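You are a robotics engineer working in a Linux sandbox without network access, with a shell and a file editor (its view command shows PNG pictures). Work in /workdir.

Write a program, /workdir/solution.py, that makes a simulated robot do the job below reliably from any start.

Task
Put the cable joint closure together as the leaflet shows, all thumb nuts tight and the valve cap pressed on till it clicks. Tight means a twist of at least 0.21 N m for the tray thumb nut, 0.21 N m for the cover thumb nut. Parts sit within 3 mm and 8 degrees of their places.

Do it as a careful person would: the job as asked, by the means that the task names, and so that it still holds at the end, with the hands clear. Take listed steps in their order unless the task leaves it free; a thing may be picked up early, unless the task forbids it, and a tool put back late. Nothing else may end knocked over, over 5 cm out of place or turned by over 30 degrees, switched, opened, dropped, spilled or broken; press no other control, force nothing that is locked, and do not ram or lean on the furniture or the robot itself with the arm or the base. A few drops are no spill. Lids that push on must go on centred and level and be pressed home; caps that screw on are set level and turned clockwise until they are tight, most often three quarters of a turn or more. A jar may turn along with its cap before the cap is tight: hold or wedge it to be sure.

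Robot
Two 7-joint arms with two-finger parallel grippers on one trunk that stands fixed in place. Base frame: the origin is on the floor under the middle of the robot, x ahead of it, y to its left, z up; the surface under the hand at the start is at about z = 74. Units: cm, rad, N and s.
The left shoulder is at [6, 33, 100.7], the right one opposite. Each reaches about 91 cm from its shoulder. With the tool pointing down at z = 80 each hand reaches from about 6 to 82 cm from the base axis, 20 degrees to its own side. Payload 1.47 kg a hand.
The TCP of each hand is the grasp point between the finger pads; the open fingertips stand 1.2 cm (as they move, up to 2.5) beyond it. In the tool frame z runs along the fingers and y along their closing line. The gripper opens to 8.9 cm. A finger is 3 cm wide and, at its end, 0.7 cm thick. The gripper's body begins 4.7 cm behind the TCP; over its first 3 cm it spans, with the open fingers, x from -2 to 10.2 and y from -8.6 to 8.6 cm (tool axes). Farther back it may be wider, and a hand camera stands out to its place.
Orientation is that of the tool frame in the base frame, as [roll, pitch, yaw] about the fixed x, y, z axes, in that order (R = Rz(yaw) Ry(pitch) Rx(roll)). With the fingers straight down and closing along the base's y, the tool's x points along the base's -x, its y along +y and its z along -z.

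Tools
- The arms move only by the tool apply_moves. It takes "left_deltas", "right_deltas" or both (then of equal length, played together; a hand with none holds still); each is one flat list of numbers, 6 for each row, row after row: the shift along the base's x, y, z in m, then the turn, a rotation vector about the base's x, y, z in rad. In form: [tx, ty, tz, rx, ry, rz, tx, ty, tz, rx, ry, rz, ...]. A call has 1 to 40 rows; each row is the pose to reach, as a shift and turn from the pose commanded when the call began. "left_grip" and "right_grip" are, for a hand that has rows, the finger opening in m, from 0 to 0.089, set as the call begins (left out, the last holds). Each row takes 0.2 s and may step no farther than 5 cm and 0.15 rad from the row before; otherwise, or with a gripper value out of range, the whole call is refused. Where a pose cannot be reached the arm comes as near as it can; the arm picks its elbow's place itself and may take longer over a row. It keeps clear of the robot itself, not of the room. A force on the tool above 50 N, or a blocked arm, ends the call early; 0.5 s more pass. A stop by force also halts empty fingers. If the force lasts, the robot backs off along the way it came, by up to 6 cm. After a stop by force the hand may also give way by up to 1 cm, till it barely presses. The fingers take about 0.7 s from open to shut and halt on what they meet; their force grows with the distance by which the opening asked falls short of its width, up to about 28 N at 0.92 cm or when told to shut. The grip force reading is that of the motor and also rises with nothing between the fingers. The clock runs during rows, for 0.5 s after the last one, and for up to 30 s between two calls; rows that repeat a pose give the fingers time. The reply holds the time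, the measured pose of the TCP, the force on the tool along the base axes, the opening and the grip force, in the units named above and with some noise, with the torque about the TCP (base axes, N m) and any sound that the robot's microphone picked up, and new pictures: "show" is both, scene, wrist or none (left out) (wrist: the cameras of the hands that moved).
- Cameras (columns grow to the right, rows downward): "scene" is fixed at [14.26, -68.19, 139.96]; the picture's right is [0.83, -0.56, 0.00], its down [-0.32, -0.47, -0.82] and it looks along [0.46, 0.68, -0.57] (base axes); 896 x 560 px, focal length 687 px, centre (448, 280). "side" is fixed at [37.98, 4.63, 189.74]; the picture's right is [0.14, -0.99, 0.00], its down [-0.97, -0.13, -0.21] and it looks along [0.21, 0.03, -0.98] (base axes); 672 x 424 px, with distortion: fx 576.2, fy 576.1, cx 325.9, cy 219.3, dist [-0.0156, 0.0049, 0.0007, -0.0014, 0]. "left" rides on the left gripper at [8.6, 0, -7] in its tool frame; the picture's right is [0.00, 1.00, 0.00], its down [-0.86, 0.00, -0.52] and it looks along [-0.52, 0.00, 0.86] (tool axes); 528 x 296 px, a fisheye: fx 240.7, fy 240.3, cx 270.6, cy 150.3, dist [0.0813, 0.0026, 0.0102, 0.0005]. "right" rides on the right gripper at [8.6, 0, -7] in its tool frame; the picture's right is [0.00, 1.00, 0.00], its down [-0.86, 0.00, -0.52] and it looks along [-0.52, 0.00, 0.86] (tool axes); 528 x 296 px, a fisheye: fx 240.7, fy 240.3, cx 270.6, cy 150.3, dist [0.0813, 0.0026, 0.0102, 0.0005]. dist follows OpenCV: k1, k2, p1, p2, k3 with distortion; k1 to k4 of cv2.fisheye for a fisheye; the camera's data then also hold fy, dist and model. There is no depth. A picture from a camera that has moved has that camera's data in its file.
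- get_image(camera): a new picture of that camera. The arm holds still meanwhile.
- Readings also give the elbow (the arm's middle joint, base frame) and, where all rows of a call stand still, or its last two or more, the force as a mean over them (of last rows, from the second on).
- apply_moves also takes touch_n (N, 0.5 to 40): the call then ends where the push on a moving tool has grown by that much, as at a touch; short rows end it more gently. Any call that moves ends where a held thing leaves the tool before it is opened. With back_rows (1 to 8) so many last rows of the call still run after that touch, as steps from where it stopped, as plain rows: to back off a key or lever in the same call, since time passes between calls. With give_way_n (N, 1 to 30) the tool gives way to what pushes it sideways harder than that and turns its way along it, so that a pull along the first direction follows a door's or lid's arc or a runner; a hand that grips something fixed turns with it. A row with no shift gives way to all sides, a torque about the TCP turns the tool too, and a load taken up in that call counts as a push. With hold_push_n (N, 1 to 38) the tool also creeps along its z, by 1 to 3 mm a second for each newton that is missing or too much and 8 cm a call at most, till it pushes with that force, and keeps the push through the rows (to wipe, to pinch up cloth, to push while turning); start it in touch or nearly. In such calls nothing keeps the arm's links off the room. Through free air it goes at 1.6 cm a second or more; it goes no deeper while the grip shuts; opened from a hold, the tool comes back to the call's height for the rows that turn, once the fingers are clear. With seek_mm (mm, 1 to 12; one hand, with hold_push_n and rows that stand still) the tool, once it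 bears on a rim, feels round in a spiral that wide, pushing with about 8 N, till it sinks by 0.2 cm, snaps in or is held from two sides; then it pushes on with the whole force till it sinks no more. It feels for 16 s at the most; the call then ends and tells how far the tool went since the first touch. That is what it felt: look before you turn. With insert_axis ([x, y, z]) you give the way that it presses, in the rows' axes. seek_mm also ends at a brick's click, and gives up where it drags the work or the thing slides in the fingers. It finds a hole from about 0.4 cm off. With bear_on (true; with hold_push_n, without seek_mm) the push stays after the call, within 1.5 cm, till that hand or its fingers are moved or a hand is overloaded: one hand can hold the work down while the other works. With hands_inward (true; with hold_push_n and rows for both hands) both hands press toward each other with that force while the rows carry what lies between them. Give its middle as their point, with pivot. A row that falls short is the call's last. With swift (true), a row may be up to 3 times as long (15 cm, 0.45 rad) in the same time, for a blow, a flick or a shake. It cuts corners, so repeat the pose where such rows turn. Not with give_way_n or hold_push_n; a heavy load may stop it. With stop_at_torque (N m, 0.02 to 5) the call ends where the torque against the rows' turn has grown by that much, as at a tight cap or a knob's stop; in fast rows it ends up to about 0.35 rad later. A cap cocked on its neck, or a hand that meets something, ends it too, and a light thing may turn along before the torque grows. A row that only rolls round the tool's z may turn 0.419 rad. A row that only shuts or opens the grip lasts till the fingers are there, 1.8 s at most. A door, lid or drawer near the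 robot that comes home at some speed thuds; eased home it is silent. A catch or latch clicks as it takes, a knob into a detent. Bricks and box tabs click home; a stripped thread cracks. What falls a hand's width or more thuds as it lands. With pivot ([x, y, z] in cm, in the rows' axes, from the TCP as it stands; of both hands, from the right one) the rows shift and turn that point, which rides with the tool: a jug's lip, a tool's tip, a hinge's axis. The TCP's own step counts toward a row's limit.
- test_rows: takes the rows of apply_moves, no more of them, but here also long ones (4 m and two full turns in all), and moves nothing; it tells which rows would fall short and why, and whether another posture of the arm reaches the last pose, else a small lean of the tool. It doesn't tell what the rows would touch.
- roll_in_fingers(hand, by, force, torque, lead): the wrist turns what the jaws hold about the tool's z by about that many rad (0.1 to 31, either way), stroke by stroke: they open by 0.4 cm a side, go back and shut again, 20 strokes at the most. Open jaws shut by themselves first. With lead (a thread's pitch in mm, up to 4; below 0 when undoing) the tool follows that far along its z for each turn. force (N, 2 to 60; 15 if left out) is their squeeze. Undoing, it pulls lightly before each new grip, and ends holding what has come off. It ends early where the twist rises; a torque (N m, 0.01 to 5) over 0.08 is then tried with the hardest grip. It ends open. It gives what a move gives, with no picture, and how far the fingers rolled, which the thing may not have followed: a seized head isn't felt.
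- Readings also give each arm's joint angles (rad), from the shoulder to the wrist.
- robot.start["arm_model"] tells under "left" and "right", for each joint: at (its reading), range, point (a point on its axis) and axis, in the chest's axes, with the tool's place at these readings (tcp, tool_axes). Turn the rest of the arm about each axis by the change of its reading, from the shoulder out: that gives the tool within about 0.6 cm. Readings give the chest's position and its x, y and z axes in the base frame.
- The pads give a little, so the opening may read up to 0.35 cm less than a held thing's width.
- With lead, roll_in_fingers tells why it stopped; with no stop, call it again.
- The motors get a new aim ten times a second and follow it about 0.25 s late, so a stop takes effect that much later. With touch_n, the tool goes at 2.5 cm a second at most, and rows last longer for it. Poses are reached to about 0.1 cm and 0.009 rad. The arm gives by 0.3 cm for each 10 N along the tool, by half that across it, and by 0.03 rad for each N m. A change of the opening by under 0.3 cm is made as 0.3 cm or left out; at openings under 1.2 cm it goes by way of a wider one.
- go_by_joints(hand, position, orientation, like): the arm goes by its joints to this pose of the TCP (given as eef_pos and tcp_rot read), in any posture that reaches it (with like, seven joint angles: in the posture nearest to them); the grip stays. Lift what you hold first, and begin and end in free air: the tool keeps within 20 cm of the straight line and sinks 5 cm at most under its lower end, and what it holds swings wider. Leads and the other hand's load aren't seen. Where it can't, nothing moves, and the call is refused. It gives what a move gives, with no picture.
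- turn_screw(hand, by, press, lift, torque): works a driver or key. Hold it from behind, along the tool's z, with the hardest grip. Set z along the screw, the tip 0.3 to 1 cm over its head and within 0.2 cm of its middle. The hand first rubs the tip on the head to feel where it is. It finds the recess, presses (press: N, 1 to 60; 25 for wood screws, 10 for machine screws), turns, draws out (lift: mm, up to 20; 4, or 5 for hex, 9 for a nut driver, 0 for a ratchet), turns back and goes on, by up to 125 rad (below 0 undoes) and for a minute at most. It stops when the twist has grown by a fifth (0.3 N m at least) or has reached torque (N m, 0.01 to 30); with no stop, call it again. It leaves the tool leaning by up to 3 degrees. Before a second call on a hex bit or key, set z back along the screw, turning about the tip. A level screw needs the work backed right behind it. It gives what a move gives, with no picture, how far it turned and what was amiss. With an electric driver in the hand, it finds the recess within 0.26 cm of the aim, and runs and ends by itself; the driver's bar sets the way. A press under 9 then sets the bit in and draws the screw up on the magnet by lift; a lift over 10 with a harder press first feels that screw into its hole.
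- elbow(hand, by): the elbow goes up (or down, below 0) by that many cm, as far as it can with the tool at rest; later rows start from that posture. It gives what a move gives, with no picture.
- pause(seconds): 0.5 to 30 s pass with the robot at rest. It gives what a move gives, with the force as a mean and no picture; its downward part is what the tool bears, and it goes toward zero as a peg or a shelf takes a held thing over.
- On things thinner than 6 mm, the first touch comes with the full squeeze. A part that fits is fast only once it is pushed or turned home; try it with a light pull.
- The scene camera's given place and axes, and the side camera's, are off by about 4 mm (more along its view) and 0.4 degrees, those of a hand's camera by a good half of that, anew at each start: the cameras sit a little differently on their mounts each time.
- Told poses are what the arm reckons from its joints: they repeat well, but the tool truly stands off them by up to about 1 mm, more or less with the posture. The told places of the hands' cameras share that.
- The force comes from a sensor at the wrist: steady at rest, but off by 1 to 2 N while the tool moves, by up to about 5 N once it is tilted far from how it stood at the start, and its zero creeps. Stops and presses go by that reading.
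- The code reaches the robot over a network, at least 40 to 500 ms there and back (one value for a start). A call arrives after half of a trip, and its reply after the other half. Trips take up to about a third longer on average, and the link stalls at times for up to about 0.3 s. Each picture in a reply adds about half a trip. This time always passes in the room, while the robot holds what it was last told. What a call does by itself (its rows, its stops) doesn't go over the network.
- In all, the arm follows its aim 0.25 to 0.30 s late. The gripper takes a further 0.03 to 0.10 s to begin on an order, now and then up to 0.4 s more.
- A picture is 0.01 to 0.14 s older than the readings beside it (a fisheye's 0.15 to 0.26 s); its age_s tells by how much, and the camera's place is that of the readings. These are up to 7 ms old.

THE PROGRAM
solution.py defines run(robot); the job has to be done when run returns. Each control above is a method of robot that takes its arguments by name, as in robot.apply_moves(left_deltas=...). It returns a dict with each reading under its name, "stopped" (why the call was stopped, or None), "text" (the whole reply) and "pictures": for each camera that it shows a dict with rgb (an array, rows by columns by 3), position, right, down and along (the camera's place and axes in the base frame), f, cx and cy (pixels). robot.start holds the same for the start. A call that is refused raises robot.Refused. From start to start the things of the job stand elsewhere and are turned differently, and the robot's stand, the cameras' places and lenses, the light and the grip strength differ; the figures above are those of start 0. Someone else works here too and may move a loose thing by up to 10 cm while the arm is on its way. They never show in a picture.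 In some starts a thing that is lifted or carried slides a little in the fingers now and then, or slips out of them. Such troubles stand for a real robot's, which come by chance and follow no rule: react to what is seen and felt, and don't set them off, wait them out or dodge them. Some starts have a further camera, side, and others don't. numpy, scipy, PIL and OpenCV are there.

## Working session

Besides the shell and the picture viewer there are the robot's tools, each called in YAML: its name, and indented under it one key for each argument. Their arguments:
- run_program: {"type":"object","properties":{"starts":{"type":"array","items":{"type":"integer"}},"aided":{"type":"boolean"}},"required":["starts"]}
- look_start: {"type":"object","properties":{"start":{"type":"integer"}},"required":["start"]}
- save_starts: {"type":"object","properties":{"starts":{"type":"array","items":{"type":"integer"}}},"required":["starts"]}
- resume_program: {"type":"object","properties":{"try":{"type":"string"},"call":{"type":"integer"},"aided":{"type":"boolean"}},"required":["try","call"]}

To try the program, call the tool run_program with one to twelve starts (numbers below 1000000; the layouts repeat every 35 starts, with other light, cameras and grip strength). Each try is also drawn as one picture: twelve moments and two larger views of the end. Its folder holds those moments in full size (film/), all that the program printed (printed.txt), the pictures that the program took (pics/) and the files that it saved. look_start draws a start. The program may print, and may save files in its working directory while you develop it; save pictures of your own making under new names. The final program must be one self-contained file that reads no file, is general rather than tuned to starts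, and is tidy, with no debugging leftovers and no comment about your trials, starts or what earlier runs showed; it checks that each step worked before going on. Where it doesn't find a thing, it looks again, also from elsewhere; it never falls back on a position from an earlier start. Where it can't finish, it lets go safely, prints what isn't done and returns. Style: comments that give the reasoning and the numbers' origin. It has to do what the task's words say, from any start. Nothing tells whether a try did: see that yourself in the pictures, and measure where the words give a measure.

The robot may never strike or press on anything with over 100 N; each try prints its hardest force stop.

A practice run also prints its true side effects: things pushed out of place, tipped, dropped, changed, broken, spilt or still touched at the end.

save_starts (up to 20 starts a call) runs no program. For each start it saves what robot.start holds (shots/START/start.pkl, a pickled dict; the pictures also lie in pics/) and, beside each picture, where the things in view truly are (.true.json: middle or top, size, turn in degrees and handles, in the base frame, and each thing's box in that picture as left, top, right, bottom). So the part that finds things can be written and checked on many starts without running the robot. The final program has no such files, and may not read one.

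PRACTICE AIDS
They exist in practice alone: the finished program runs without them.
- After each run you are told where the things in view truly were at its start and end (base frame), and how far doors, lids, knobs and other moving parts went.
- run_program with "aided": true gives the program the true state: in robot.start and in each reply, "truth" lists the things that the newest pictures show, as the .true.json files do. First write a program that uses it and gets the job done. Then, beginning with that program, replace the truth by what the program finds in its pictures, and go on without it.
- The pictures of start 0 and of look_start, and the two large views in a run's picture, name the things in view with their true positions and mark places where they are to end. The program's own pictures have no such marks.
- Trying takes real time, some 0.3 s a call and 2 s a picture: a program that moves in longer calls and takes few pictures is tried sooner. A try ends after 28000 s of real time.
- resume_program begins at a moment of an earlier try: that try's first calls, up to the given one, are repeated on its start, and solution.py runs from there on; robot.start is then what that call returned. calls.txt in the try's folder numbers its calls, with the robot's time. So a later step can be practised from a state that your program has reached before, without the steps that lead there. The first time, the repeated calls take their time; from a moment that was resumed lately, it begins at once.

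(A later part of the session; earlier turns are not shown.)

```bash
cd /workdir && wc -l src/*.py && cat build.py && cat src/a_geo.py src/b_shape.py
```

```text
   91 src/a_geo.py
  178 src/b_shape.py
  214 src/c_parts.py
  124 src/d_view.py
  258 src/e_find.py
  155 src/f_arm.py
  128 src/g_plan.py
  412 src/h_job.py
 1560 total
import glob,sys,re
src=''.join(open(f).read() for f in sorted(glob.glob('/workdir/src/*.py')))
if sys.argv[1:]==['final']:
    src=''.join(l for l in src.splitlines(True) if not l.lstrip().startswith('note('))
else:
    src+='\n'+''.join(open('/workdir/dev/'+f).read()+'\n' for f in ['note.py','spy.py']+sys.argv[1:])
compile(src,'solution.py','exec')
open('/workdir/solution.py','w').write(src)
"""Assemble the cable joint closure as its leaflet shows.

Order (leaflet panels 2 to 7): four seals, desiccant cartridge and earth link, the splice trays
(blue, orange, green, brown from the bottom up), tray lid and its brass nut, the cover, its four
yellow nuts and the valve cap.

Everything is found by fitting small CAD-like models to the edges in the hand cameras' pictures.
Lengths are in cm, angles in rad, forces in N.  A pose is a 4 x 4 matrix.
"""
import itertools
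from dataclasses import dataclass, replace

import cv2
import numpy as np
from scipy.spatial import cKDTree
from scipy.spatial.transform import Rotation

TABLE = 74.0    # height of the bench top, from the task


# ------------------------------------------------------------------------------------------------
# Poses
# ------------------------------------------------------------------------------------------------

def frame(shift=(0, 0, 0), turn=(0, 0, 0)):
    """The pose with this origin and this rotation vector."""
    pose = np.eye(4)
    pose[:3, :3] = cv2.Rodrigues(np.array(turn, float))[0]
    pose[:3, 3] = shift
    return pose


def flat(x=0.0, y=0.0, z=0.0, yaw=0.0):
    return frame((x, y, z), (0, 0, yaw))


def inverse(pose):
    back = np.eye(4)
    back[:3, :3] = pose[:3, :3].T
    back[:3, 3] = -pose[:3, 3] @ pose[:3, :3]
    return back


def carry(pose, points):
    """Points given in a frame, expressed in that frame's parent."""
    return np.asarray(points, float) @ pose[:3, :3].T + pose[:3, 3]


def nudged(pose, shift=(0, 0, 0), turn=(0, 0, 0)):
    """The pose shifted along, and turned in place about, its parent's axes."""
    moved = frame(turn=turn) @ pose
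    moved[:3, 3] = pose[:3, 3] + shift
    return moved


def raised(pose, by):
    return nudged(pose, (0, 0, by))


def turn_between(a, b):
    """The rotation vector, in the parent's axes, that takes pose a to pose b."""
    return Rotation.from_matrix(b[:3, :3] @ a[:3, :3].T).as_rotvec()


def tilt(pose):
    """The angle between a pose's z and straight up."""
    return float(np.arccos(np.clip(pose[2, 2], -1, 1)))


def gap(a, b):
    """Horizontal distance between two poses."""
    return float(np.hypot(*(a[:2, 3] - b[:2, 3])))


def wrap(angle):
    return (angle + np.pi) % (2 * np.pi) - np.pi


def unit(vectors):
    return vectors / (np.linalg.norm(vectors, axis=-1, keepdims=True) + 1e-12)


def grid(*axes):
    return np.stack(np.meshgrid(*axes, indexing="ij"), -1).reshape(-1, len(axes))


def spread(half, step):
    """Evenly spaced values from -half to half, with 0 among them."""
    return np.linspace(-half, half, 2 * int(np.ceil(half / step)) + 1)


# ------------------------------------------------------------------------------------------------
# Models
# ------------------------------------------------------------------------------------------------

# Ranges of hue (degrees), saturation and value, in pictures balanced on the blue bench mat.  They
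# are wide enough for the gripper's shadow, so brass counts as yellow and brown as orange.
COLOURS = {
    "mat": ((185, 222), (0.18, 0.45), (0.45, 9)),
    "red": ((-15, 11), (0.45, 1), (0.1, 9)),
    "orange": ((11, 36), (0.25, 1), (0.2, 9)),
    "yellow": ((34, 72), (0.17, 1), (0.25, 9)),
    "lime": ((68, 112), (0.25, 1), (0.15, 9)),
    "green": ((115, 165), (0.28, 1), (0.15, 9)),
    "blue": ((212, 240), (0.47, 1), (0.15, 9)),
    "white": ((-30, 330), (0, 0.15), (0.9, 9)),
    "pale": ((-30, 330), (0, 0.21), (0.55, 9)),
    "grey": ((-30, 330), (0, 0.22), (0.2, 1.05)),
    "colourless": ((-30, 330), (0, 0.19), (0, 9)),
    "any": ((-30, 330), (0, 1), (0, 9)),
    "dark": ((-30, 330), (0, 0.3), (0, 0.6)),
}


class Shape:
    """Coloured boxes and upright cylinders, and points along the edges a camera can see."""

    def __init__(self, spacing=1.0, colour="dark"):
        self.spacing = spacing
        self.colour = colour    # the main colour, by which the thing is looked for
        self.boxes, self.box_colours = np.zeros((0, 2, 3)), []
        self.rods, self.rod_colours = np.zeros((0, 5)), []
        self.points, self.tangents = np.zeros((0, 3)), np.zeros((0, 3))
        self.low, self.high = np.full(3, np.inf), np.full(3, -np.inf)

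    @property
    def middle(self):
        return (self.low + self.high) / 2

    @property
    def radius(self):
        return np.linalg.norm(self.high - self.low) / 2

    @property
    def heart(self):
        """The middle of what has the main colour, if that is one solid; else of the whole."""
        middles = np.vstack([self.boxes.mean(1), np.c_[self.rods[:, :2], self.rods[:, 3:].mean(1)]])
        own = middles[np.array(self.box_colours + self.rod_colours) == list(COLOURS).index(self.colour)]
        return own[0] if len(own) == 1 else self.middle

    def _edge(self, points, tangents):
        self.points = np.vstack([self.points, points])
        self.tangents = np.vstack([self.tangents, np.broadcast_to(tangents, points.shape)])

    def _solid(self, low, high, colour):
        self.low, self.high = np.minimum(self.low, low), np.maximum(self.high, high)
        return list(COLOURS).index(colour or self.colour)

    def line(self, a, b):
        a, b = np.array(a, float), np.array(b, float)
        count = max(2, int(np.linalg.norm(b - a) / self.spacing))
        self._edge(a + (b - a) * (np.arange(count)[:, None] + 0.5) / count, unit(b - a))

    def loop(self, corners, z):
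        for a, b in zip(corners, corners[1:] + corners[:1]):
            self.line((*a, z), (*b, z))

    def circle(self, x, y, z, radius):
        count = max(10, int(2 * np.pi * radius / self.spacing))
        angle = np.arange(count) * 2 * np.pi / count
        cos, sin = np.cos(angle), np.sin(angle)
        self._edge(np.c_[cos, sin, 0 * cos] * radius + (x, y, z), np.c_[-sin, cos, 0 * cos])

    def prism(self, corners, low, high):
        self.loop(corners, low)
        self.loop(corners, high)
        for corner in corners:
            self.line((*corner, low), (*corner, high))

    def block(self, xs, ys, zs, colour=None):
        """A solid box whose edges are not used."""
        corners = np.sort(np.array([xs, ys, zs], float).T, axis=0)
        self.boxes = np.vstack([self.boxes, [corners]])
        self.box_colours.append(self._solid(*corners, colour))

    def box(self, xs, ys, zs, colour=None):
        self.block(xs, ys, zs, colour)
        self.prism(rectangle(xs, ys), *zs)

    def rod(self, x, y, radius, low, high, colour=None):
        """A solid cylinder whose rims are not used."""
        self.rods = np.vstack([self.rods, (x, y, radius, low, high)])
        self.rod_colours.append(
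            self._solid((x - radius, y - radius, low), (x + radius, y + radius, high), colour))

    def cylinder(self, x, y, radius, low, high, colour=None):
        self.rod(x, y, radius, low, high, colour)
        self.circle(x, y, low, radius)
        self.circle(x, y, high, radius)

    def edges(self, eye):
        """Edge points and directions, with the outlines that the cylinders show to this eye."""
        points, tangents = [self.points], [self.tangents]
        for x, y, radius, low, high in self.rods:
            away = np.hypot(eye[0] - x, eye[1] - y)
            if away <= radius:
                continue
            count = max(2, int((high - low) / self.spacing))
            z = low + (high - low) * (np.arange(count) + 0.5) / count
            for side in (-1, 1):
                angle = np.arctan2(eye[1] - y, eye[0] - x) + side * np.arccos(radius / away)
                points.append(grid([x + radius * np.cos(angle)], [y + radius * np.sin(angle)], z))
                tangents.append(np.tile((0.0, 0.0, 1.0), (count, 1)))
        return np.vstack(points), np.vstack(tangents)

    def _entries(self, eye, points, grown):
        """Where each ray from the eye (0) through a point (1) enters each solid; else inf."""
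        rays = points - eye
        rays = np.where(np.abs(rays) < 1e-9, 1e-9, rays)

        def slab(low, high, axis):
            a = (low[:, None] - grown - eye[axis]) / rays[:, axis]
            b = (high[:, None] + grown - eye[axis]) / rays[:, axis]
            return np.minimum(a, b), np.maximum(a, b)

        def shared(*spans):
            near = np.max([span[0] for span in spans], axis=0)
            far = np.min([span[1] for span in spans], axis=0)
            return np.where((near < far) & (far > 0), near, np.inf)

        offset = eye[:2] - self.rods[:, :2]
        square = (rays[:, :2] ** 2).sum(1)
        nearest = -offset @ rays[:, :2].T / square
        outside = (offset ** 2).sum(1) - (self.rods[:, 2] + grown) ** 2
        half = np.sqrt(np.maximum(nearest ** 2 - outside[:, None] / square, 0))
        return np.vstack([
            shared(*(slab(self.boxes[:, 0, k], self.boxes[:, 1, k], k) for k in range(3))),
            shared((nearest - half, nearest + half), slab(self.rods[:, 3], self.rods[:, 4], 2))])

    def entry(self, eye, points, grown=0.0):
        return self._entries(eye, points, grown).min(0)

    def patches(self, eye):
        """An even spread of surface points that the eye sees, their colours, and points beside."""
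        margin = 0.3 + 0.1 * self.radius
        across = np.linalg.svd((self.middle - eye)[None])[2][1:]
        steps = np.linspace(-1, 1, 21) * (self.radius + margin)
        plane = self.middle + grid(steps, steps) @ across
        entries = self._entries(eye, plane, 0.0)
        inside = np.isfinite(entries).any(0)
        beside = np.isfinite(self.entry(eye, plane, margin)) & ~inside
        surface = eye + (plane[inside] - eye) * entries.min(0)[inside, None]
        colours = np.array(self.box_colours + self.rod_colours)[entries.argmin(0)[inside]]
        return surface, colours, plane[beside]

    def box_distance(self, points):
        """How far each point is from the box around the whole shape; below 0 inside it."""
        past = np.maximum(self.low - points, points - self.high)
        return np.linalg.norm(np.maximum(past, 0), axis=-1) + np.minimum(past.max(-1), 0)

    def distance(self, points):
        """How far each point is from the solid; below 0 inside it."""
        points = points[:, None]
        past_box = np.maximum(self.boxes[:, 0] - points, points - self.boxes[:, 1])
        past_rod = np.stack([
            np.linalg.norm(points[..., :2] - self.rods[:, :2], axis=-1) - self.rods[:, 2],
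            np.maximum(self.rods[:, 3] - points[..., 2], points[..., 2] - self.rods[:, 4])], -1)
        return np.hstack([np.linalg.norm(np.maximum(past, 0), axis=-1) + np.minimum(past.max(-1), 0)
                          for past in (past_box, past_rod)]).min(1)


def rectangle(xs, ys):
    return [(xs[0], ys[0]), (xs[1], ys[0]), (xs[1], ys[1]), (xs[0], ys[1])]


def both(half):
    return (-half, half)
```

```bash
cd /workdir && cat src/c_parts.py
```

```text
# The parts' sizes are measured from close-up pictures, to about 0.3 mm.  Each frame has its origin
# in the middle of the underside.  The shell's x points from the cartridge ring to the brass pins.
STUDS = rectangle(both(9.0), both(6.6))
RIM, PLATE, STUD_TOP, TRAY_HEIGHT = 5.8, 0.7, 7.5, 0.95


def shell_shape():
    shape = Shape(0.45)
    shape.block(both(13.45), both(5.3), (0, 0.8))                               # floor
    shape.rod(-9.8, 0, 1.35, 0.8, 2.4)                                          # cartridge ring
    shape.circle(-9.8, 0, 2.4, 1.35)
    shape.circle(-9.8, 0, 2.4, 1.08)
    shape.rod(0, 0, 0.3, 4.7, 6.3, "pale")                                      # tray stud
    for side in (-1, 1):
        shape.block(both(13.45), (side * 4.8, side * 5.3), (0, 5.3))            # wall
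        shape.block(both(13.45), (side * 4.8, side * 7.95), (5.3, RIM))         # flange
        shape.loop(rectangle(both(13.45), (side * 4.82, side * 7.95)), RIM)
        shape.loop(rectangle(both(13.43), (side * 5.44, side * 5.76)), RIM)     # gasket
        shape.block((side * 12.5, side * 13.45), both(5.3), (0, 2.4))           # end wall
        for ys in ((-4.8, -3.7), both(1.0), (3.7, 4.8)):                        # teeth by the slots
            shape.block((side * 12.5, side * 13.45), ys, (2.4, 5.0))
            shape.block((side * 12.65, side * 13.35), ys, (5.0, RIM))
            shape.loop(rectangle((side * 12.65, side * 13.35), ys), RIM)
        shape.rod(side * 5.5, 0, 0.4, 1.2, 6.0)                                 # tray post
        shape.rod(9.8, side * 2.1, 0.3, 0.8, 3.0, "yellow")                     # earth pin
    for x, y in STUDS:
        shape.rod(x, y, 0.3, RIM, STUD_TOP - 0.1, "pale")
        shape.circle(x, y, STUD_TOP, 0.2)
    return shape


def stud_shape():
    """What shows of a cover stud above the cover."""
    shape = Shape(0.08, "pale")
    shape.rod(0, 0, 0.29, 0.1, 0.65)
    shape.rod(0, 0, 0.22, 0.8, 1.0)
    shape.circle(0, 0, 1.0, 0.21)
    return shape


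def cover_shape():
    shape = Shape(0.45)
    shape.box(both(13.97), both(7.98), (0, PLATE))
    shape.box(both(7.5), both(2.48), (PLATE, 3.0))                              # grip
    shape.rod(0, 0, 0.36, 3.0, 4.1, "yellow")                                   # valve
    for x, y in STUDS:
        shape.circle(x, y, PLATE, 0.42)
    return shape


def seal_shape(colour):
    """An H in plan, with a foot that is chamfered by about 1.5 mm."""
    shape = Shape(0.15, colour)
    shape.block(both(1.0), both(1.2), (0.3, 3.33))
    shape.block(both(0.88), both(1.15), (0, 0.3))
    for side in (-1, 1):
        shape.block((side * 0.56, side * 1.0), both(1.57), (0.3, 3.33))
        shape.block((side * 0.68, side * 0.88), both(1.45), (0, 0.3))
        shape.line((side * 0.88, -1.45, 0), (side * 0.88, 1.45, 0))
        shape.line((-0.6, side * 1.15, 0), (0.6, side * 1.15, 0))
    half = [(1.0, 1.57), (0.56, 1.57), (0.56, 1.2), (-0.56, 1.2), (-0.56, 1.57), (-1.0, 1.57)]
    outline = half + [(-x, -y) for x, y in half]
    shape.loop(outline, 3.33)
    for corner in outline:
        shape.line((*corner, 0.4), (*corner, 3.33))
    return shape


def tray_shape(colour, height=TRAY_HEIGHT):
    shape = Shape(0.25, colour)
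    shape.box(both(7.0), both(2.7), (0, height))
    for x, radius in ((-5.5, 0.48), (0, 0.41), (5.5, 0.48)):
        shape.circle(x, 0, height, radius)
    if height == TRAY_HEIGHT:
        for side in (-1, 1):                                                    # striped pockets
            shape.block((side * 1.0, side * 4.6), both(2.1), (0.5, height + 0.001), "any")
    return shape


def link_shape():
    shape = Shape(0.15, "lime")
    shape.box(both(0.7), both(2.9), (0, 0.4), "yellow")
    shape.box(both(0.59), both(1.16), (0.4, 3.97))
    for y in both(2.1):
        shape.circle(0, y, 0.4, 0.38)
    return shape


def cartridge_shape():
    shape = Shape(0.15, "yellow")
    shape.rod(0, 0, 0.945, 0.3, 3.6, "pale")
    shape.cylinder(0, 0, 0.85, 0, 0.05, "pale")                                 # chamfered foot
    shape.cylinder(0, 0, 1.0, 3.6, 4.58)
    return shape


def nut_shape():
    shape = Shape(0.15, "yellow")
    shape.rod(0, 0, 0.75, 0, 0.6)
    shape.cylinder(0, 0, 1.34, 0.6, 1.6)
    shape.circle(0, 0, 1.6, 0.31)
    shape.circle(0, 0, 0, 0.31)
    shape.circle(0, 0, 0, 0.75)
    return shape


def cap_shape():
    shape = Shape(0.12, "blue")
    shape.cylinder(0, 0, 0.78, 0, 1.67)
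    shape.circle(0, 0, 0, 0.42)
    return shape


def leaflet_shape():
    """A board that leans back by 30 degrees from the origin, as a flight of steps, and its base."""
    shape = Shape(1.0, "colourless")
    shape.block((0, 20), both(21.15), (0, 0.1))
    shape.block((0.6, 15.4), both(21.1), (0, 1.0))
    for share in np.arange(1, 13) / 12:
        shape.block((15.25 * share, 15.4), both(21.1), (0, 26.4 * share - 0.1))
    shape.line((0, -21.15, 0.2), (0, 21.15, 0.2))
    for y in both(21.15):
        shape.line((0, y, 0.2), (15.25, y, 26.5))
        shape.line((0, y, 0.1), (20, y, 0.1))
    return shape


@dataclass(eq=False)
class Kind:
    """A sort of part, and how it is held and fitted."""
    name: str
    shape: Shape
    grips: tuple = ()       # (tool yaw in the part's frame, width); the first is used for fitting
    tip: float = 0.0        # height of the fingertips above the part's underside
    bite: float = 0.6       # from the fingertips up to the middle of the gripped faces
    is_round: bool = False  # all other parts look the same after half a turn
    lead: float = 0.0       # how far above its seat the part meets its slot, pins or posts
    push: float = 6.0       # force that takes it home
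    twist: float = 0.0      # N m that the task asks of a nut
    stand: float = 0.0      # height of its underside above the bench as it is laid out


ACROSS_X, ACROSS_Y = np.pi / 2, 0.0
PUSH_FIT = 26.0     # the task gives 6 to 24 N for push fits

STUD = stud_shape()
SHELL = Kind("shell", shell_shape())
LEAFLET = Kind("leaflet", leaflet_shape())
COVER = Kind("cover", cover_shape(), ((ACROSS_Y, 5.0),), tip=1.0, bite=1.0, lead=1.7, push=10.0)
RED_SEAL = Kind("blanking seal", seal_shape("red"), ((ACROSS_X, 2.0), (ACROSS_Y, 3.15)),
                tip=1.5, bite=0.9, lead=3.4, push=PUSH_FIT)
GREY_SEAL = replace(RED_SEAL, name="cable seal", shape=seal_shape("grey"))
CARTRIDGE = Kind("cartridge", cartridge_shape(), ((0.0, 2.0),), tip=2.9, bite=1.1, is_round=True,
                 lead=1.6, push=10.0)
LINK = Kind("earth link", link_shape(), ((ACROSS_X, 1.2), (ACROSS_Y, 2.4)), tip=2.6, bite=0.7,
            lead=2.6, push=12.0)
BLUE_TRAY = Kind("blue tray", tray_shape("blue"), ((ACROSS_Y, 5.4),), tip=0.18, bite=0.4, lead=5.4)
ORANGE_TRAY = replace(BLUE_TRAY, name="orange tray", shape=tray_shape("orange"), lead=4.45)
GREEN_TRAY = replace(BLUE_TRAY, name="green tray", shape=tray_shape("green"), lead=3.5)
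BROWN_TRAY = replace(ORANGE_TRAY, name="brown tray", lead=2.55)
LID = replace(BLUE_TRAY, name="tray lid", shape=tray_shape("white", 0.4), tip=-0.12, bite=0.3,
              lead=1.6, stand=1.0)
COVER_NUT = Kind("cover thumb nut", nut_shape(), ((0.0, 2.7),), tip=0.45, is_round=True, lead=1.0,
                 twist=0.21)
TRAY_NUT = replace(COVER_NUT, name="tray thumb nut")
CAP = Kind("valve cap", cap_shape(), ((0.0, 1.6),), tip=0.35, is_round=True, lead=1.3,
           push=PUSH_FIT)

# Pairs that share a model and a colour range: the first of each is the duller one.
DULLER = {TRAY_NUT: COVER_NUT, BROWN_TRAY: ORANGE_TRAY}

# The leaflet's steps, each with the part's seat in the shell's frame.
STEPS = [
    (RED_SEAL, flat(-13, 2.35, 2.4)), (GREY_SEAL, flat(-13, -2.35, 2.4)),
    (GREY_SEAL, flat(13, 2.35, 2.4)), (RED_SEAL, flat(13, -2.35, 2.4)),
    (CARTRIDGE, flat(-9.8, 0, 0.8)), (LINK, flat(9.8, 0, 0.8)),
    *[(kind, flat(z=1.2 + level * TRAY_HEIGHT))
      for level, kind in enumerate((BLUE_TRAY, ORANGE_TRAY, GREEN_TRAY, BROWN_TRAY, LID))],
    (TRAY_NUT, flat(z=1.6 + 4 * TRAY_HEIGHT)),
    (COVER, flat(z=RIM)),
    # Crosswise, so that the cover comes down evenly.
    *[(COVER_NUT, flat(*STUDS[corner], RIM + PLATE)) for corner in (0, 2, 1, 3)],
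    (CAP, flat(z=RIM + 3.0)),
]


@dataclass(eq=False)
class Thing:
    """One part, where it was last seen; a fitted part also has its seat."""
    kind: Kind
    pose: np.ndarray
    seat: np.ndarray = None


def solids(things, *but):
    return [(thing.kind.shape, thing.pose) for thing in things if thing not in but]


def finger_length(opening):
    """TCP to fingertips.  They swing on 5.5 cm links: 1.2 cm when open, 2.5 cm at most."""
    return np.sqrt(5.5 ** 2 - (opening / 2 - 0.9) ** 2) - 3.0


def gripper_shape(opening):
    """The hand in the tool's frame: the task's figures, and the fingers' steps from pictures."""
    shape, tip, inner = Shape(), finger_length(opening), opening / 2
    for side in (-1, 1):
        for thick, start, end in ((0.7, 0, 2.0), (1.25, 2.0, 4.5), (2.3, 4.5, 5.1), (3.3, 5.1, 7.5)):
            shape.block(both(1.5), (side * inner, side * (inner + thick)), (tip - start, tip - end))
    shape.block(both(2.0), both(max(6.0, inner + 4.2)), (-4.7, -7.7))
    shape.block(both(4.0), both(6.5), (-7.7, -22))
    return shape
```

```bash
cd /workdir && cat src/d_view.py
```

```text
# ------------------------------------------------------------------------------------------------
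# Pictures
# ------------------------------------------------------------------------------------------------

class Camera:
    """A hand's fisheye camera: its mount on the tool, its lens and its colour balance."""

    def __init__(self, picture, tool):
        axes = np.array([picture["right"], picture["down"], picture["along"]], float).T
        self.mount = inverse(tool) @ frame(picture["position"],
                                           Rotation.from_matrix(axes).as_rotvec())
        self.focal = np.array([picture["f"], picture["fy"]], float)
        self.centre = np.array([picture["cx"], picture["cy"]], float)
        self.stretch = [*picture["dist"][::-1], 1]
        self.mat = np.array([140.0, 172.0, 195.0])  # a usual mat, until a picture shows it

    def pixels(self, points):
        """Where points, given in the camera's frame, lie in the picture."""
        off_axis = np.hypot(points[..., 0], points[..., 1]) + 1e-9
        angle = np.arctan2(off_axis, points[..., 2])
        scale = angle * np.polyval(self.stretch, np.minimum(angle, 1.4) ** 2) / off_axis
        return points[..., :2] * scale[..., None] * self.focal + self.centre

    def balanced(self, rgb):
        """Hue, saturation and value, scaled so that the mat always comes out the same blue."""
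        hue, saturation, value = cv2.split(cv2.cvtColor(rgb / 255, cv2.COLOR_RGB2HSV))
        mat = (abs(hue - 207) < 28) & (abs(saturation - 0.31) < 0.19) & (value > 0.42)
        if mat.mean() > 0.1:
            self.mat = np.median(rgb[mat], axis=0)
        hsv = cv2.cvtColor(np.float32(rgb / self.mat * (0.72, 0.88, 1.0)), cv2.COLOR_RGB2HSV)
        hsv[..., 0] = (hsv[..., 0] + 30) % 360 - 30
        return hsv


class View:
    """One picture, with the tool's pose and opening when it was taken."""

    def __init__(self, rgb, camera, tool, opening):
        self.rgb = np.asarray(rgb, np.float32)
        self.camera, self.tool, self.gripper = camera, tool, gripper_shape(opening)
        self.hsv = camera.balanced(cv2.GaussianBlur(self.rgb, (0, 0), 0.6))
        self.masks = np.array([cv2.inRange(self.hsv, *np.array(ranges, float).T) > 0
                               for ranges in COLOURS.values()])

    @property
    def pose(self):
        return self.tool @ self.camera.mount

    def eye(self, pose):
        """The camera's place in a thing's frame."""
        return carry(inverse(pose), self.pose[:3, 3])

    def pixels(self, points):
        return self.camera.pixels(carry(inverse(self.pose), points))

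    def shows(self, pixels, margin=3):
        size = np.array(self.rgb.shape[1::-1])
        return np.all((pixels >= margin) & (pixels <= size - 1 - margin), axis=-1)

    def unhidden(self, points, blockers):
        """Which points lie behind neither the hand nor any of the (shape, pose) pairs."""
        grown = 0.12    # the models' own uncertainty
        rays = points - self.pose[:3, 3]
        lengths = np.linalg.norm(rays, axis=1)
        free = np.ones(len(points), bool)
        for shape, pose in [(self.gripper, self.tool), *blockers]:
            middle = carry(pose, shape.middle) - self.pose[:3, 3]
            near = free & (middle @ middle - (rays @ middle / lengths) ** 2 < (shape.radius + 0.3) ** 2)
            if near.any():
                entry = shape.entry(self.eye(pose), carry(inverse(pose), points[near]), grown)
                # What a thing merely rests on or against does not hide it.
                free[near] = (1 - entry) * lengths[near] < 3 * grown
        return free

    def coloured(self, points, colours):
        """Which points are in the picture, and which of those have their colour (an index)."""
        pixels = np.rint(self.pixels(points)).astype(int)
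        shown = self.shows(pixels)
        return shown, shown & self.masks[colours, pixels[..., 1] * shown, pixels[..., 0] * shown]


def sample(image, pixels):
    """Interpolated values of an image at a two-dimensional array of pixels."""
    return cv2.remap(image, pixels.astype(np.float32), None, cv2.INTER_CUBIC,
                     borderMode=cv2.BORDER_REPLICATE)


def visible_edges(view, shape, pose, blockers):
    """Model points and picture normals of the edges that stand free in a view."""
    eye = view.eye(pose)
    points, tangents = shape.edges(eye)
    pixels = view.pixels(carry(pose, points))
    # An edge that points at the camera has no direction in the picture.
    keep = view.shows(pixels) & (np.abs((unit(points - eye) * tangents).sum(1)) < 0.96)
    keep[keep] = shape.entry(eye, points[keep], -0.004) > 1
    keep[keep] = view.unhidden(carry(pose, points[keep]), blockers)
    points, tangents, pixels = points[keep], tangents[keep], pixels[keep]
    # An inner edge within 3 pixels of the outline would be taken for the (stronger) outline.
    pixel = np.linalg.norm(points - eye, axis=1, keepdims=True) / view.camera.focal[0]
    across = unit(np.cross(points - eye, tangents)) * pixel
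    beside = np.vstack([points + k * across for k in (-3, -0.1, 0.1, 3)])
    solid = np.isfinite(shape.entry(eye, beside)).reshape(4, -1)
    keep = ~(solid[1] & solid[2]) | (solid[0] & solid[3])
    along = unit(view.pixels(carry(pose, points + 0.01 * tangents)) - pixels)
    return points[keep], np.c_[-along[:, 1], along[:, 0]][keep]


def nearest_edges(view, pixels, normals, reach):
    """How far along each normal the picture's best edge lies (pixels), and how clear it is."""
    steps = np.arange(-reach - 1, reach + 1.01, 0.5)
    across = pixels[:, None] + steps[:, None] * normals[:, None]
    along = normals[:, None, ::-1] * (0.6, -0.6)
    colours = (sample(view.rgb, across + along) + sample(view.rgb, across - along)) / 2
    slope = np.linalg.norm(colours[:, 2:] - colours[:, :-2], axis=2)
    before, here, after = slope[:, :-2], slope[:, 1:-1], slope[:, 2:]
    steps = steps[2:-2]
    merit = np.sqrt(here) * np.exp(-0.5 * (steps / reach) ** 2) * (here >= np.maximum(before, after))
    best = np.arange(len(pixels)), merit.argmax(1)
    bend = np.minimum(before[best] - 2 * here[best] + after[best], -1e-6)
    offsets = steps[best[1]] + np.clip(0.25 * (before[best] - after[best]) / bend, -0.5, 0.5)
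    # Grain makes slopes of up to about 6 grey levels a pixel; from 26 on an edge is plain.
    return offsets, np.clip((here[best] - 6) / 20, 0, 1) * (merit[best] > 0)
```

```bash
cd /workdir && cat src/e_find.py
```

```text
# ------------------------------------------------------------------------------------------------
# Finding and measuring things
# ------------------------------------------------------------------------------------------------

# How far a fit may shift and turn a pose (x, y, z and about x, y, z), as standard deviations.
ON_BENCH = np.array([1, 1, 0, 0, 0, 0.3])
NEAR_BENCH = np.array([1, 1, 0.1, 0.004, 0.004, 0.3])   # told poses are true to about 1 mm
ANYHOW = np.array([1, 1, 1, 0.3, 0.3, 0.3])
SEEN = 0.45     # the least quality (see below) of a thing that is really there


def fit_edges(shape, views, blockers, model, freedom, reaches):
    """Robust least squares between a shape's edges and those in the views.

    model(values, view) gives the shape's pose and a function from its points to pixels.  The
    search for edges narrows from round to round (reaches, in pixels).  Returns the values.
    """
    scaled, free = np.zeros(len(freedom)), np.flatnonzero(freedom)
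    for reach in reaches:
        rows = []
        for view in views:
            pose, project = model(scaled * freedom, view)
            points, normals = visible_edges(view, shape, pose, blockers)
            if not len(points):
                continue
            pixels = project(points)
            slopes = [((model((scaled + step) * freedom, view)[1](points) - pixels) * normals).sum(1)
                      for step in np.eye(len(freedom))[free] * 1e-3]
            rows.append((np.array(slopes).T * 1e3, *nearest_edges(view, pixels, normals, reach)))
        if not rows:
            break
        slopes, offsets, clearness = (np.concatenate(column) for column in zip(*rows))
        step = np.zeros(len(free))
        for width in reach * np.array([1, 0.5, 0.3, 0.3]):
            weighted = slopes.T * clearness / (1 + ((slopes @ step - offsets) / width) ** 2) ** 2
            step = np.linalg.solve(weighted @ slopes + np.eye(len(free)),
                                   weighted @ offsets - scaled[free])
        scaled[free] += step
    return scaled * freedom


def refine(shape, pose, views, blockers, freedom, reaches=(5, 3, 2, 1.5), axes=np.eye(3)):
    """The pose near this one whose edges fit best; the freedom is along and about the axes."""
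    middle = frame(shape.middle)

    def model(values, view):
        moved = nudged(pose @ middle, axes @ values[:3], axes @ values[3:]) @ inverse(middle)
        return moved, lambda points: view.pixels(carry(moved, points))

    return model(fit_edges(shape, views, blockers, model, freedom, reaches), None)[0]


def calibrate(camera, shape, pose, views, blockers):
    """Correct a camera's mount and lens until its views of one thing on the bench agree."""
    def model(values, view):
        moved = nudged(pose, values[:3], values[3:6])
        local = inverse(view.pose @ frame(values[6:9], values[9:12])) @ moved

        def project(points):
            pixels = camera.pixels(carry(local, points))
            return pixels + values[12:14] + (pixels - camera.centre) * values[14]
        return view.pose @ local, project

    # The task puts the mount's error at 2 to 3 mm and 0.25 degrees; the lens is off by a pixel or so.
    freedom = np.r_[ON_BENCH, [0.2] * 3, [0.004] * 3, 1.0, 1.0, 0.003]
    values = fit_edges(shape, views, blockers, model, freedom, (7, 5, 3, 2, 1.5, 1.5))
    camera.mount = camera.mount @ frame(values[6:9], values[9:12])
    camera.centre, camera.focal = camera.centre + values[12:14], camera.focal * (1 + values[14])
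    return nudged(pose, values[:3], values[3:6])


def colour_match(shape, pose, views, blockers, shifts=np.zeros((1, 3))):
    """For each shift: the share of the shape that has its colours, less the share beside it."""
    counts = np.zeros((2, 2, len(shifts)))
    for view in views:
        surface, colours, beside = shape.patches(view.eye(pose))
        points = carry(pose, np.vstack([surface, beside]))
        colours = np.r_[colours, np.full(len(beside), list(COLOURS).index(shape.colour))]
        free = view.unhidden(points, blockers)
        inside = (np.arange(len(points)) < len(surface))[free]
        found = np.array(view.coloured(points[free] + shifts[:, None], colours[free]))
        counts += found[..., inside].sum(-1), found[..., ~inside].sum(-1)
    # The 10 keeps a thing that barely shows from scoring well.
    shares = counts[:, 1] / (counts[:, 0] + 10)
    return shares[0] - 0.7 * shares[1]


def edge_match(shape, pose, views, blockers):
    """The share of the shape's visible edges that the pictures show within about a pixel."""
    agreeing, count = 0.0, 10
    for view in views:
        points, normals = visible_edges(view, shape, pose, blockers)
        if len(points):
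            offsets, clearness = nearest_edges(view, view.pixels(carry(pose, points)), normals, 3)
            agreeing += (np.sqrt(clearness) * np.exp(-0.5 * offsets ** 2)).sum()
            count += len(points)
    return agreeing / count


def quality(shape, pose, views, blockers):
    """From 0 to 1: how well both colours and edges bear a pose out."""
    colour = max(colour_match(shape, pose, views, blockers)[0], 0)
    return np.sqrt(colour * edge_match(shape, pose, views, blockers))


def vividness(shape, pose, views, blockers):
    """Saturation times value of a thing's main colour."""
    found = []
    for view in views:
        surface, colours, _ = shape.patches(view.eye(pose))
        points = carry(pose, surface)
        points = points[view.coloured(points, colours)[1] & view.unhidden(points, blockers)]
        columns, rows = np.rint(view.pixels(points)).astype(int).T
        found.extend(view.hsv[rows, columns, 1:].prod(1))
    return np.percentile(found, 75)


def best_views(views, shape, pose, count=4):
    """The views that show most of a thing, and from nearest."""
    points = carry(pose, shape.points)
    merits = [view.shows(view.pixels(points), -10).mean() / np.linalg.norm(view.eye(pose))
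              for view in views]
    return [views[index] for index in np.argsort(merits)[::-1][:count] if merits[index] > 0]


def colour_share(points, colour, views, blockers):
    """For each point: how many of the views that can see it show this colour there."""
    votes, voters = np.zeros(len(points)), np.full(len(points), 0.5)
    for view in views:
        shown, coloured = view.coloured(points, list(COLOURS).index(colour))
        shown[shown] = view.unhidden(points[shown], blockers)
        votes, voters = votes + (shown & coloured), voters + shown
    return votes / voters


def likely_spots(shape, views, blockers, area, heights, count):
    """Points in an area (two corners) where the views agree on a patch of the shape's colour."""
    size = np.sqrt(np.prod((shape.high - shape.low)[:2]))
    xs, ys = (np.arange(low, high, max(0.5, size / 8)) for low, high in zip(*area))
    peaks = []
    for z in heights:
        share = colour_share(grid(xs, ys, [z]), shape.colour, views, blockers).reshape(len(xs), -1)
        width = 0.3 * size / (xs[1] - xs[0])
        peaks.append(cv2.GaussianBlur(share, (0, 0), width)
                     - cv2.GaussianBlur(share, (0, 0), 2.5 * width))
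    points, peaks, spots = grid(xs, ys, heights), np.stack(peaks, -1).ravel(), []
    while len(spots) < count and peaks.max() > 0.05:
        spot = points[peaks.argmax()]
        peaks[np.linalg.norm(points - spot, axis=1) < 0.7 * size] = 0
        if clearance(spot[None], blockers) > 0.15:
            spots.append(spot)
    return spots


def clearance(points, blockers):
    """The least distance between the points and the (shape, pose) pairs, up to 3 cm."""
    least = 3.0
    for shape, pose in blockers:
        local = carry(inverse(pose), points)
        local = local[shape.box_distance(local) < least]
        if len(local):
            least = min(least, shape.distance(local).min())
    return least


def level_shifts(half, steps=5):
    return grid(*[np.linspace(-half, half, 2 * steps + 1)] * 2, [0.0])


def best_fit(shape, guesses, views, blockers, freedom):
    """Quality and pose of the best of the guesses, once each is fitted to the edges."""
    poses = [refine(shape, guess, views, blockers, freedom) for guess in guesses]
    scores = [quality(shape, pose, views, blockers) for pose in poses]
    return max(scores), poses[np.argmax(scores)]


def by_colour(shape, guesses, shifts, views, blockers, count):
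    """The count guesses whose colours match best, each moved by the shift that suits it."""
    scores = np.array([colour_match(shape, guess, views, blockers, shifts) for guess in guesses])
    # The mean of the shifts that are about as good as the best is finer than their grid.
    return [nudged(guesses[index], shifts[scores[index] >= scores[index].max() - 0.02].mean(0))
            for index in np.argsort(-scores.max(1))[:count]]


def follow(shape, pose, views, blockers, freedom=ON_BENCH):
    """Quality and pose of a thing that should be within about a centimetre of this pose."""
    views = best_views(views, shape, pose)
    turned = [nudged(pose, turn=(0, 0, arc / shape.radius)) for arc in (0, -0.6, 0.6)]
    shifts = level_shifts(0.8 + 0.05 * shape.radius)
    return best_fit(shape, [pose, *by_colour(shape, turned, shifts, views, blockers, 1)],
                    views, blockers, freedom)


def distinct(shape, found, blockers):
    """The poses among (quality, pose) pairs that are believable and in nothing else's place."""
    poses = []
    for score, pose in sorted(found, key=lambda pair: -pair[0]):
        core = carry(pose, shape.middle + (shape.points - shape.middle) * 0.6)
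        note("   cand", shape.colour, score, pose, clearance(core, blockers))
        if score > SEEN and clearance(core, blockers + [(shape, other) for other in poses]) > 0:
            poses.append(pose)
    return poses


def search_bench(kind, views, blockers, area, count):
    """Poses of up to count things of a kind that stand upright on the bench, the surest first."""
    shape, base = kind.shape, TABLE + kind.stand
    yaws = [0.0] if kind.is_round else np.arange(-np.pi / 2, np.pi / 2, np.pi / 16)
    # From above, a thing's colour is that of its top; the large ones are judged by their middle.
    mark = shape.middle if shape.radius > 10 else np.array([0, 0, shape.high[2] - 0.2])
    found = []
    for spot in likely_spots(shape, views, blockers, area, [base + mark[2]], 2 * count + 3):
        guesses = [flat(*spot[:2], base, yaw) @ flat(*-mark[:2]) for yaw in yaws]
        guess, = by_colour(shape, guesses, level_shifts(0.6 * shape.radius, 7),
                           best_views(views, shape, flat(*spot[:2], base)), blockers, 1)
        found.append(follow(shape, guess, views, blockers))
    return distinct(shape, found, blockers)[:count]


def search_fallen(kind, views, blockers, area):
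    """The pose of a thing that may lie any way up, on the bench or on the work; else None."""
    shape, found = kind.shape, []
    # Every way up in steps of 30 degrees.  Spinning a round part about its axis changes nothing.
    ways = [flat(yaw=yaw) @ frame(turn=(0, lean * np.pi / 6, 0)) @ flat(yaw=spin)
            for lean in range(7) for yaw in np.arange(12) * np.pi / (6 if lean % 6 else 12)
            for spin in ([0] if kind.is_round or lean % 6 == 0 else [0, np.pi / 2])]
    shifts = grid(*[spread(0.45 * shape.radius, 0.7)] * 2, (-0.6, 0, 0.6))
    heights = TABLE + np.arange(0.8, 12, 0.8)
    for spot in likely_spots(shape, views, blockers, area, heights, 4):
        guesses = [frame(spot) @ way @ frame(-shape.heart) for way in ways]
        near = best_views(views, shape, guesses[0])
        _, pose = best_fit(shape, by_colour(shape, guesses, shifts, near, blockers, 8),
                           near, blockers, ANYHOW)
        # A seal, nut or cap looks much alike from either end, so try it turned over as well.
        turned = [pose @ frame(shape.middle, (quarters * np.pi / 2, 0, 0)) @ frame(-shape.middle)
                  for quarters in range(4)]
        found.append(best_fit(shape, turned, near, blockers, ANYHOW))
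    poses = distinct(shape, found, blockers)
    return settled(shape, poses[0]) if poses else None


def underside(shape, pose):
    return carry(pose, shape.points)[:, 2].min()


def settled(shape, pose):
    """A pose that nearly lies flat on the bench is made to do so exactly."""
    up = pose[2, :3]
    if abs(up[2]) > 0.97 or (len(shape.boxes) and abs(up).max() > 0.99):
        up = np.round(up)
    elif abs(up[2]) < 0.15:
        up = unit(up * (1, 1, 0))
    middle = frame(shape.middle)
    level = nudged(pose @ middle, turn=np.cross(pose[:3, :3] @ up, (0, 0, 1))) @ inverse(middle)
    above = underside(shape, level) - TABLE
    return raised(level, -above) if abs(above) < 0.3 else pose
```

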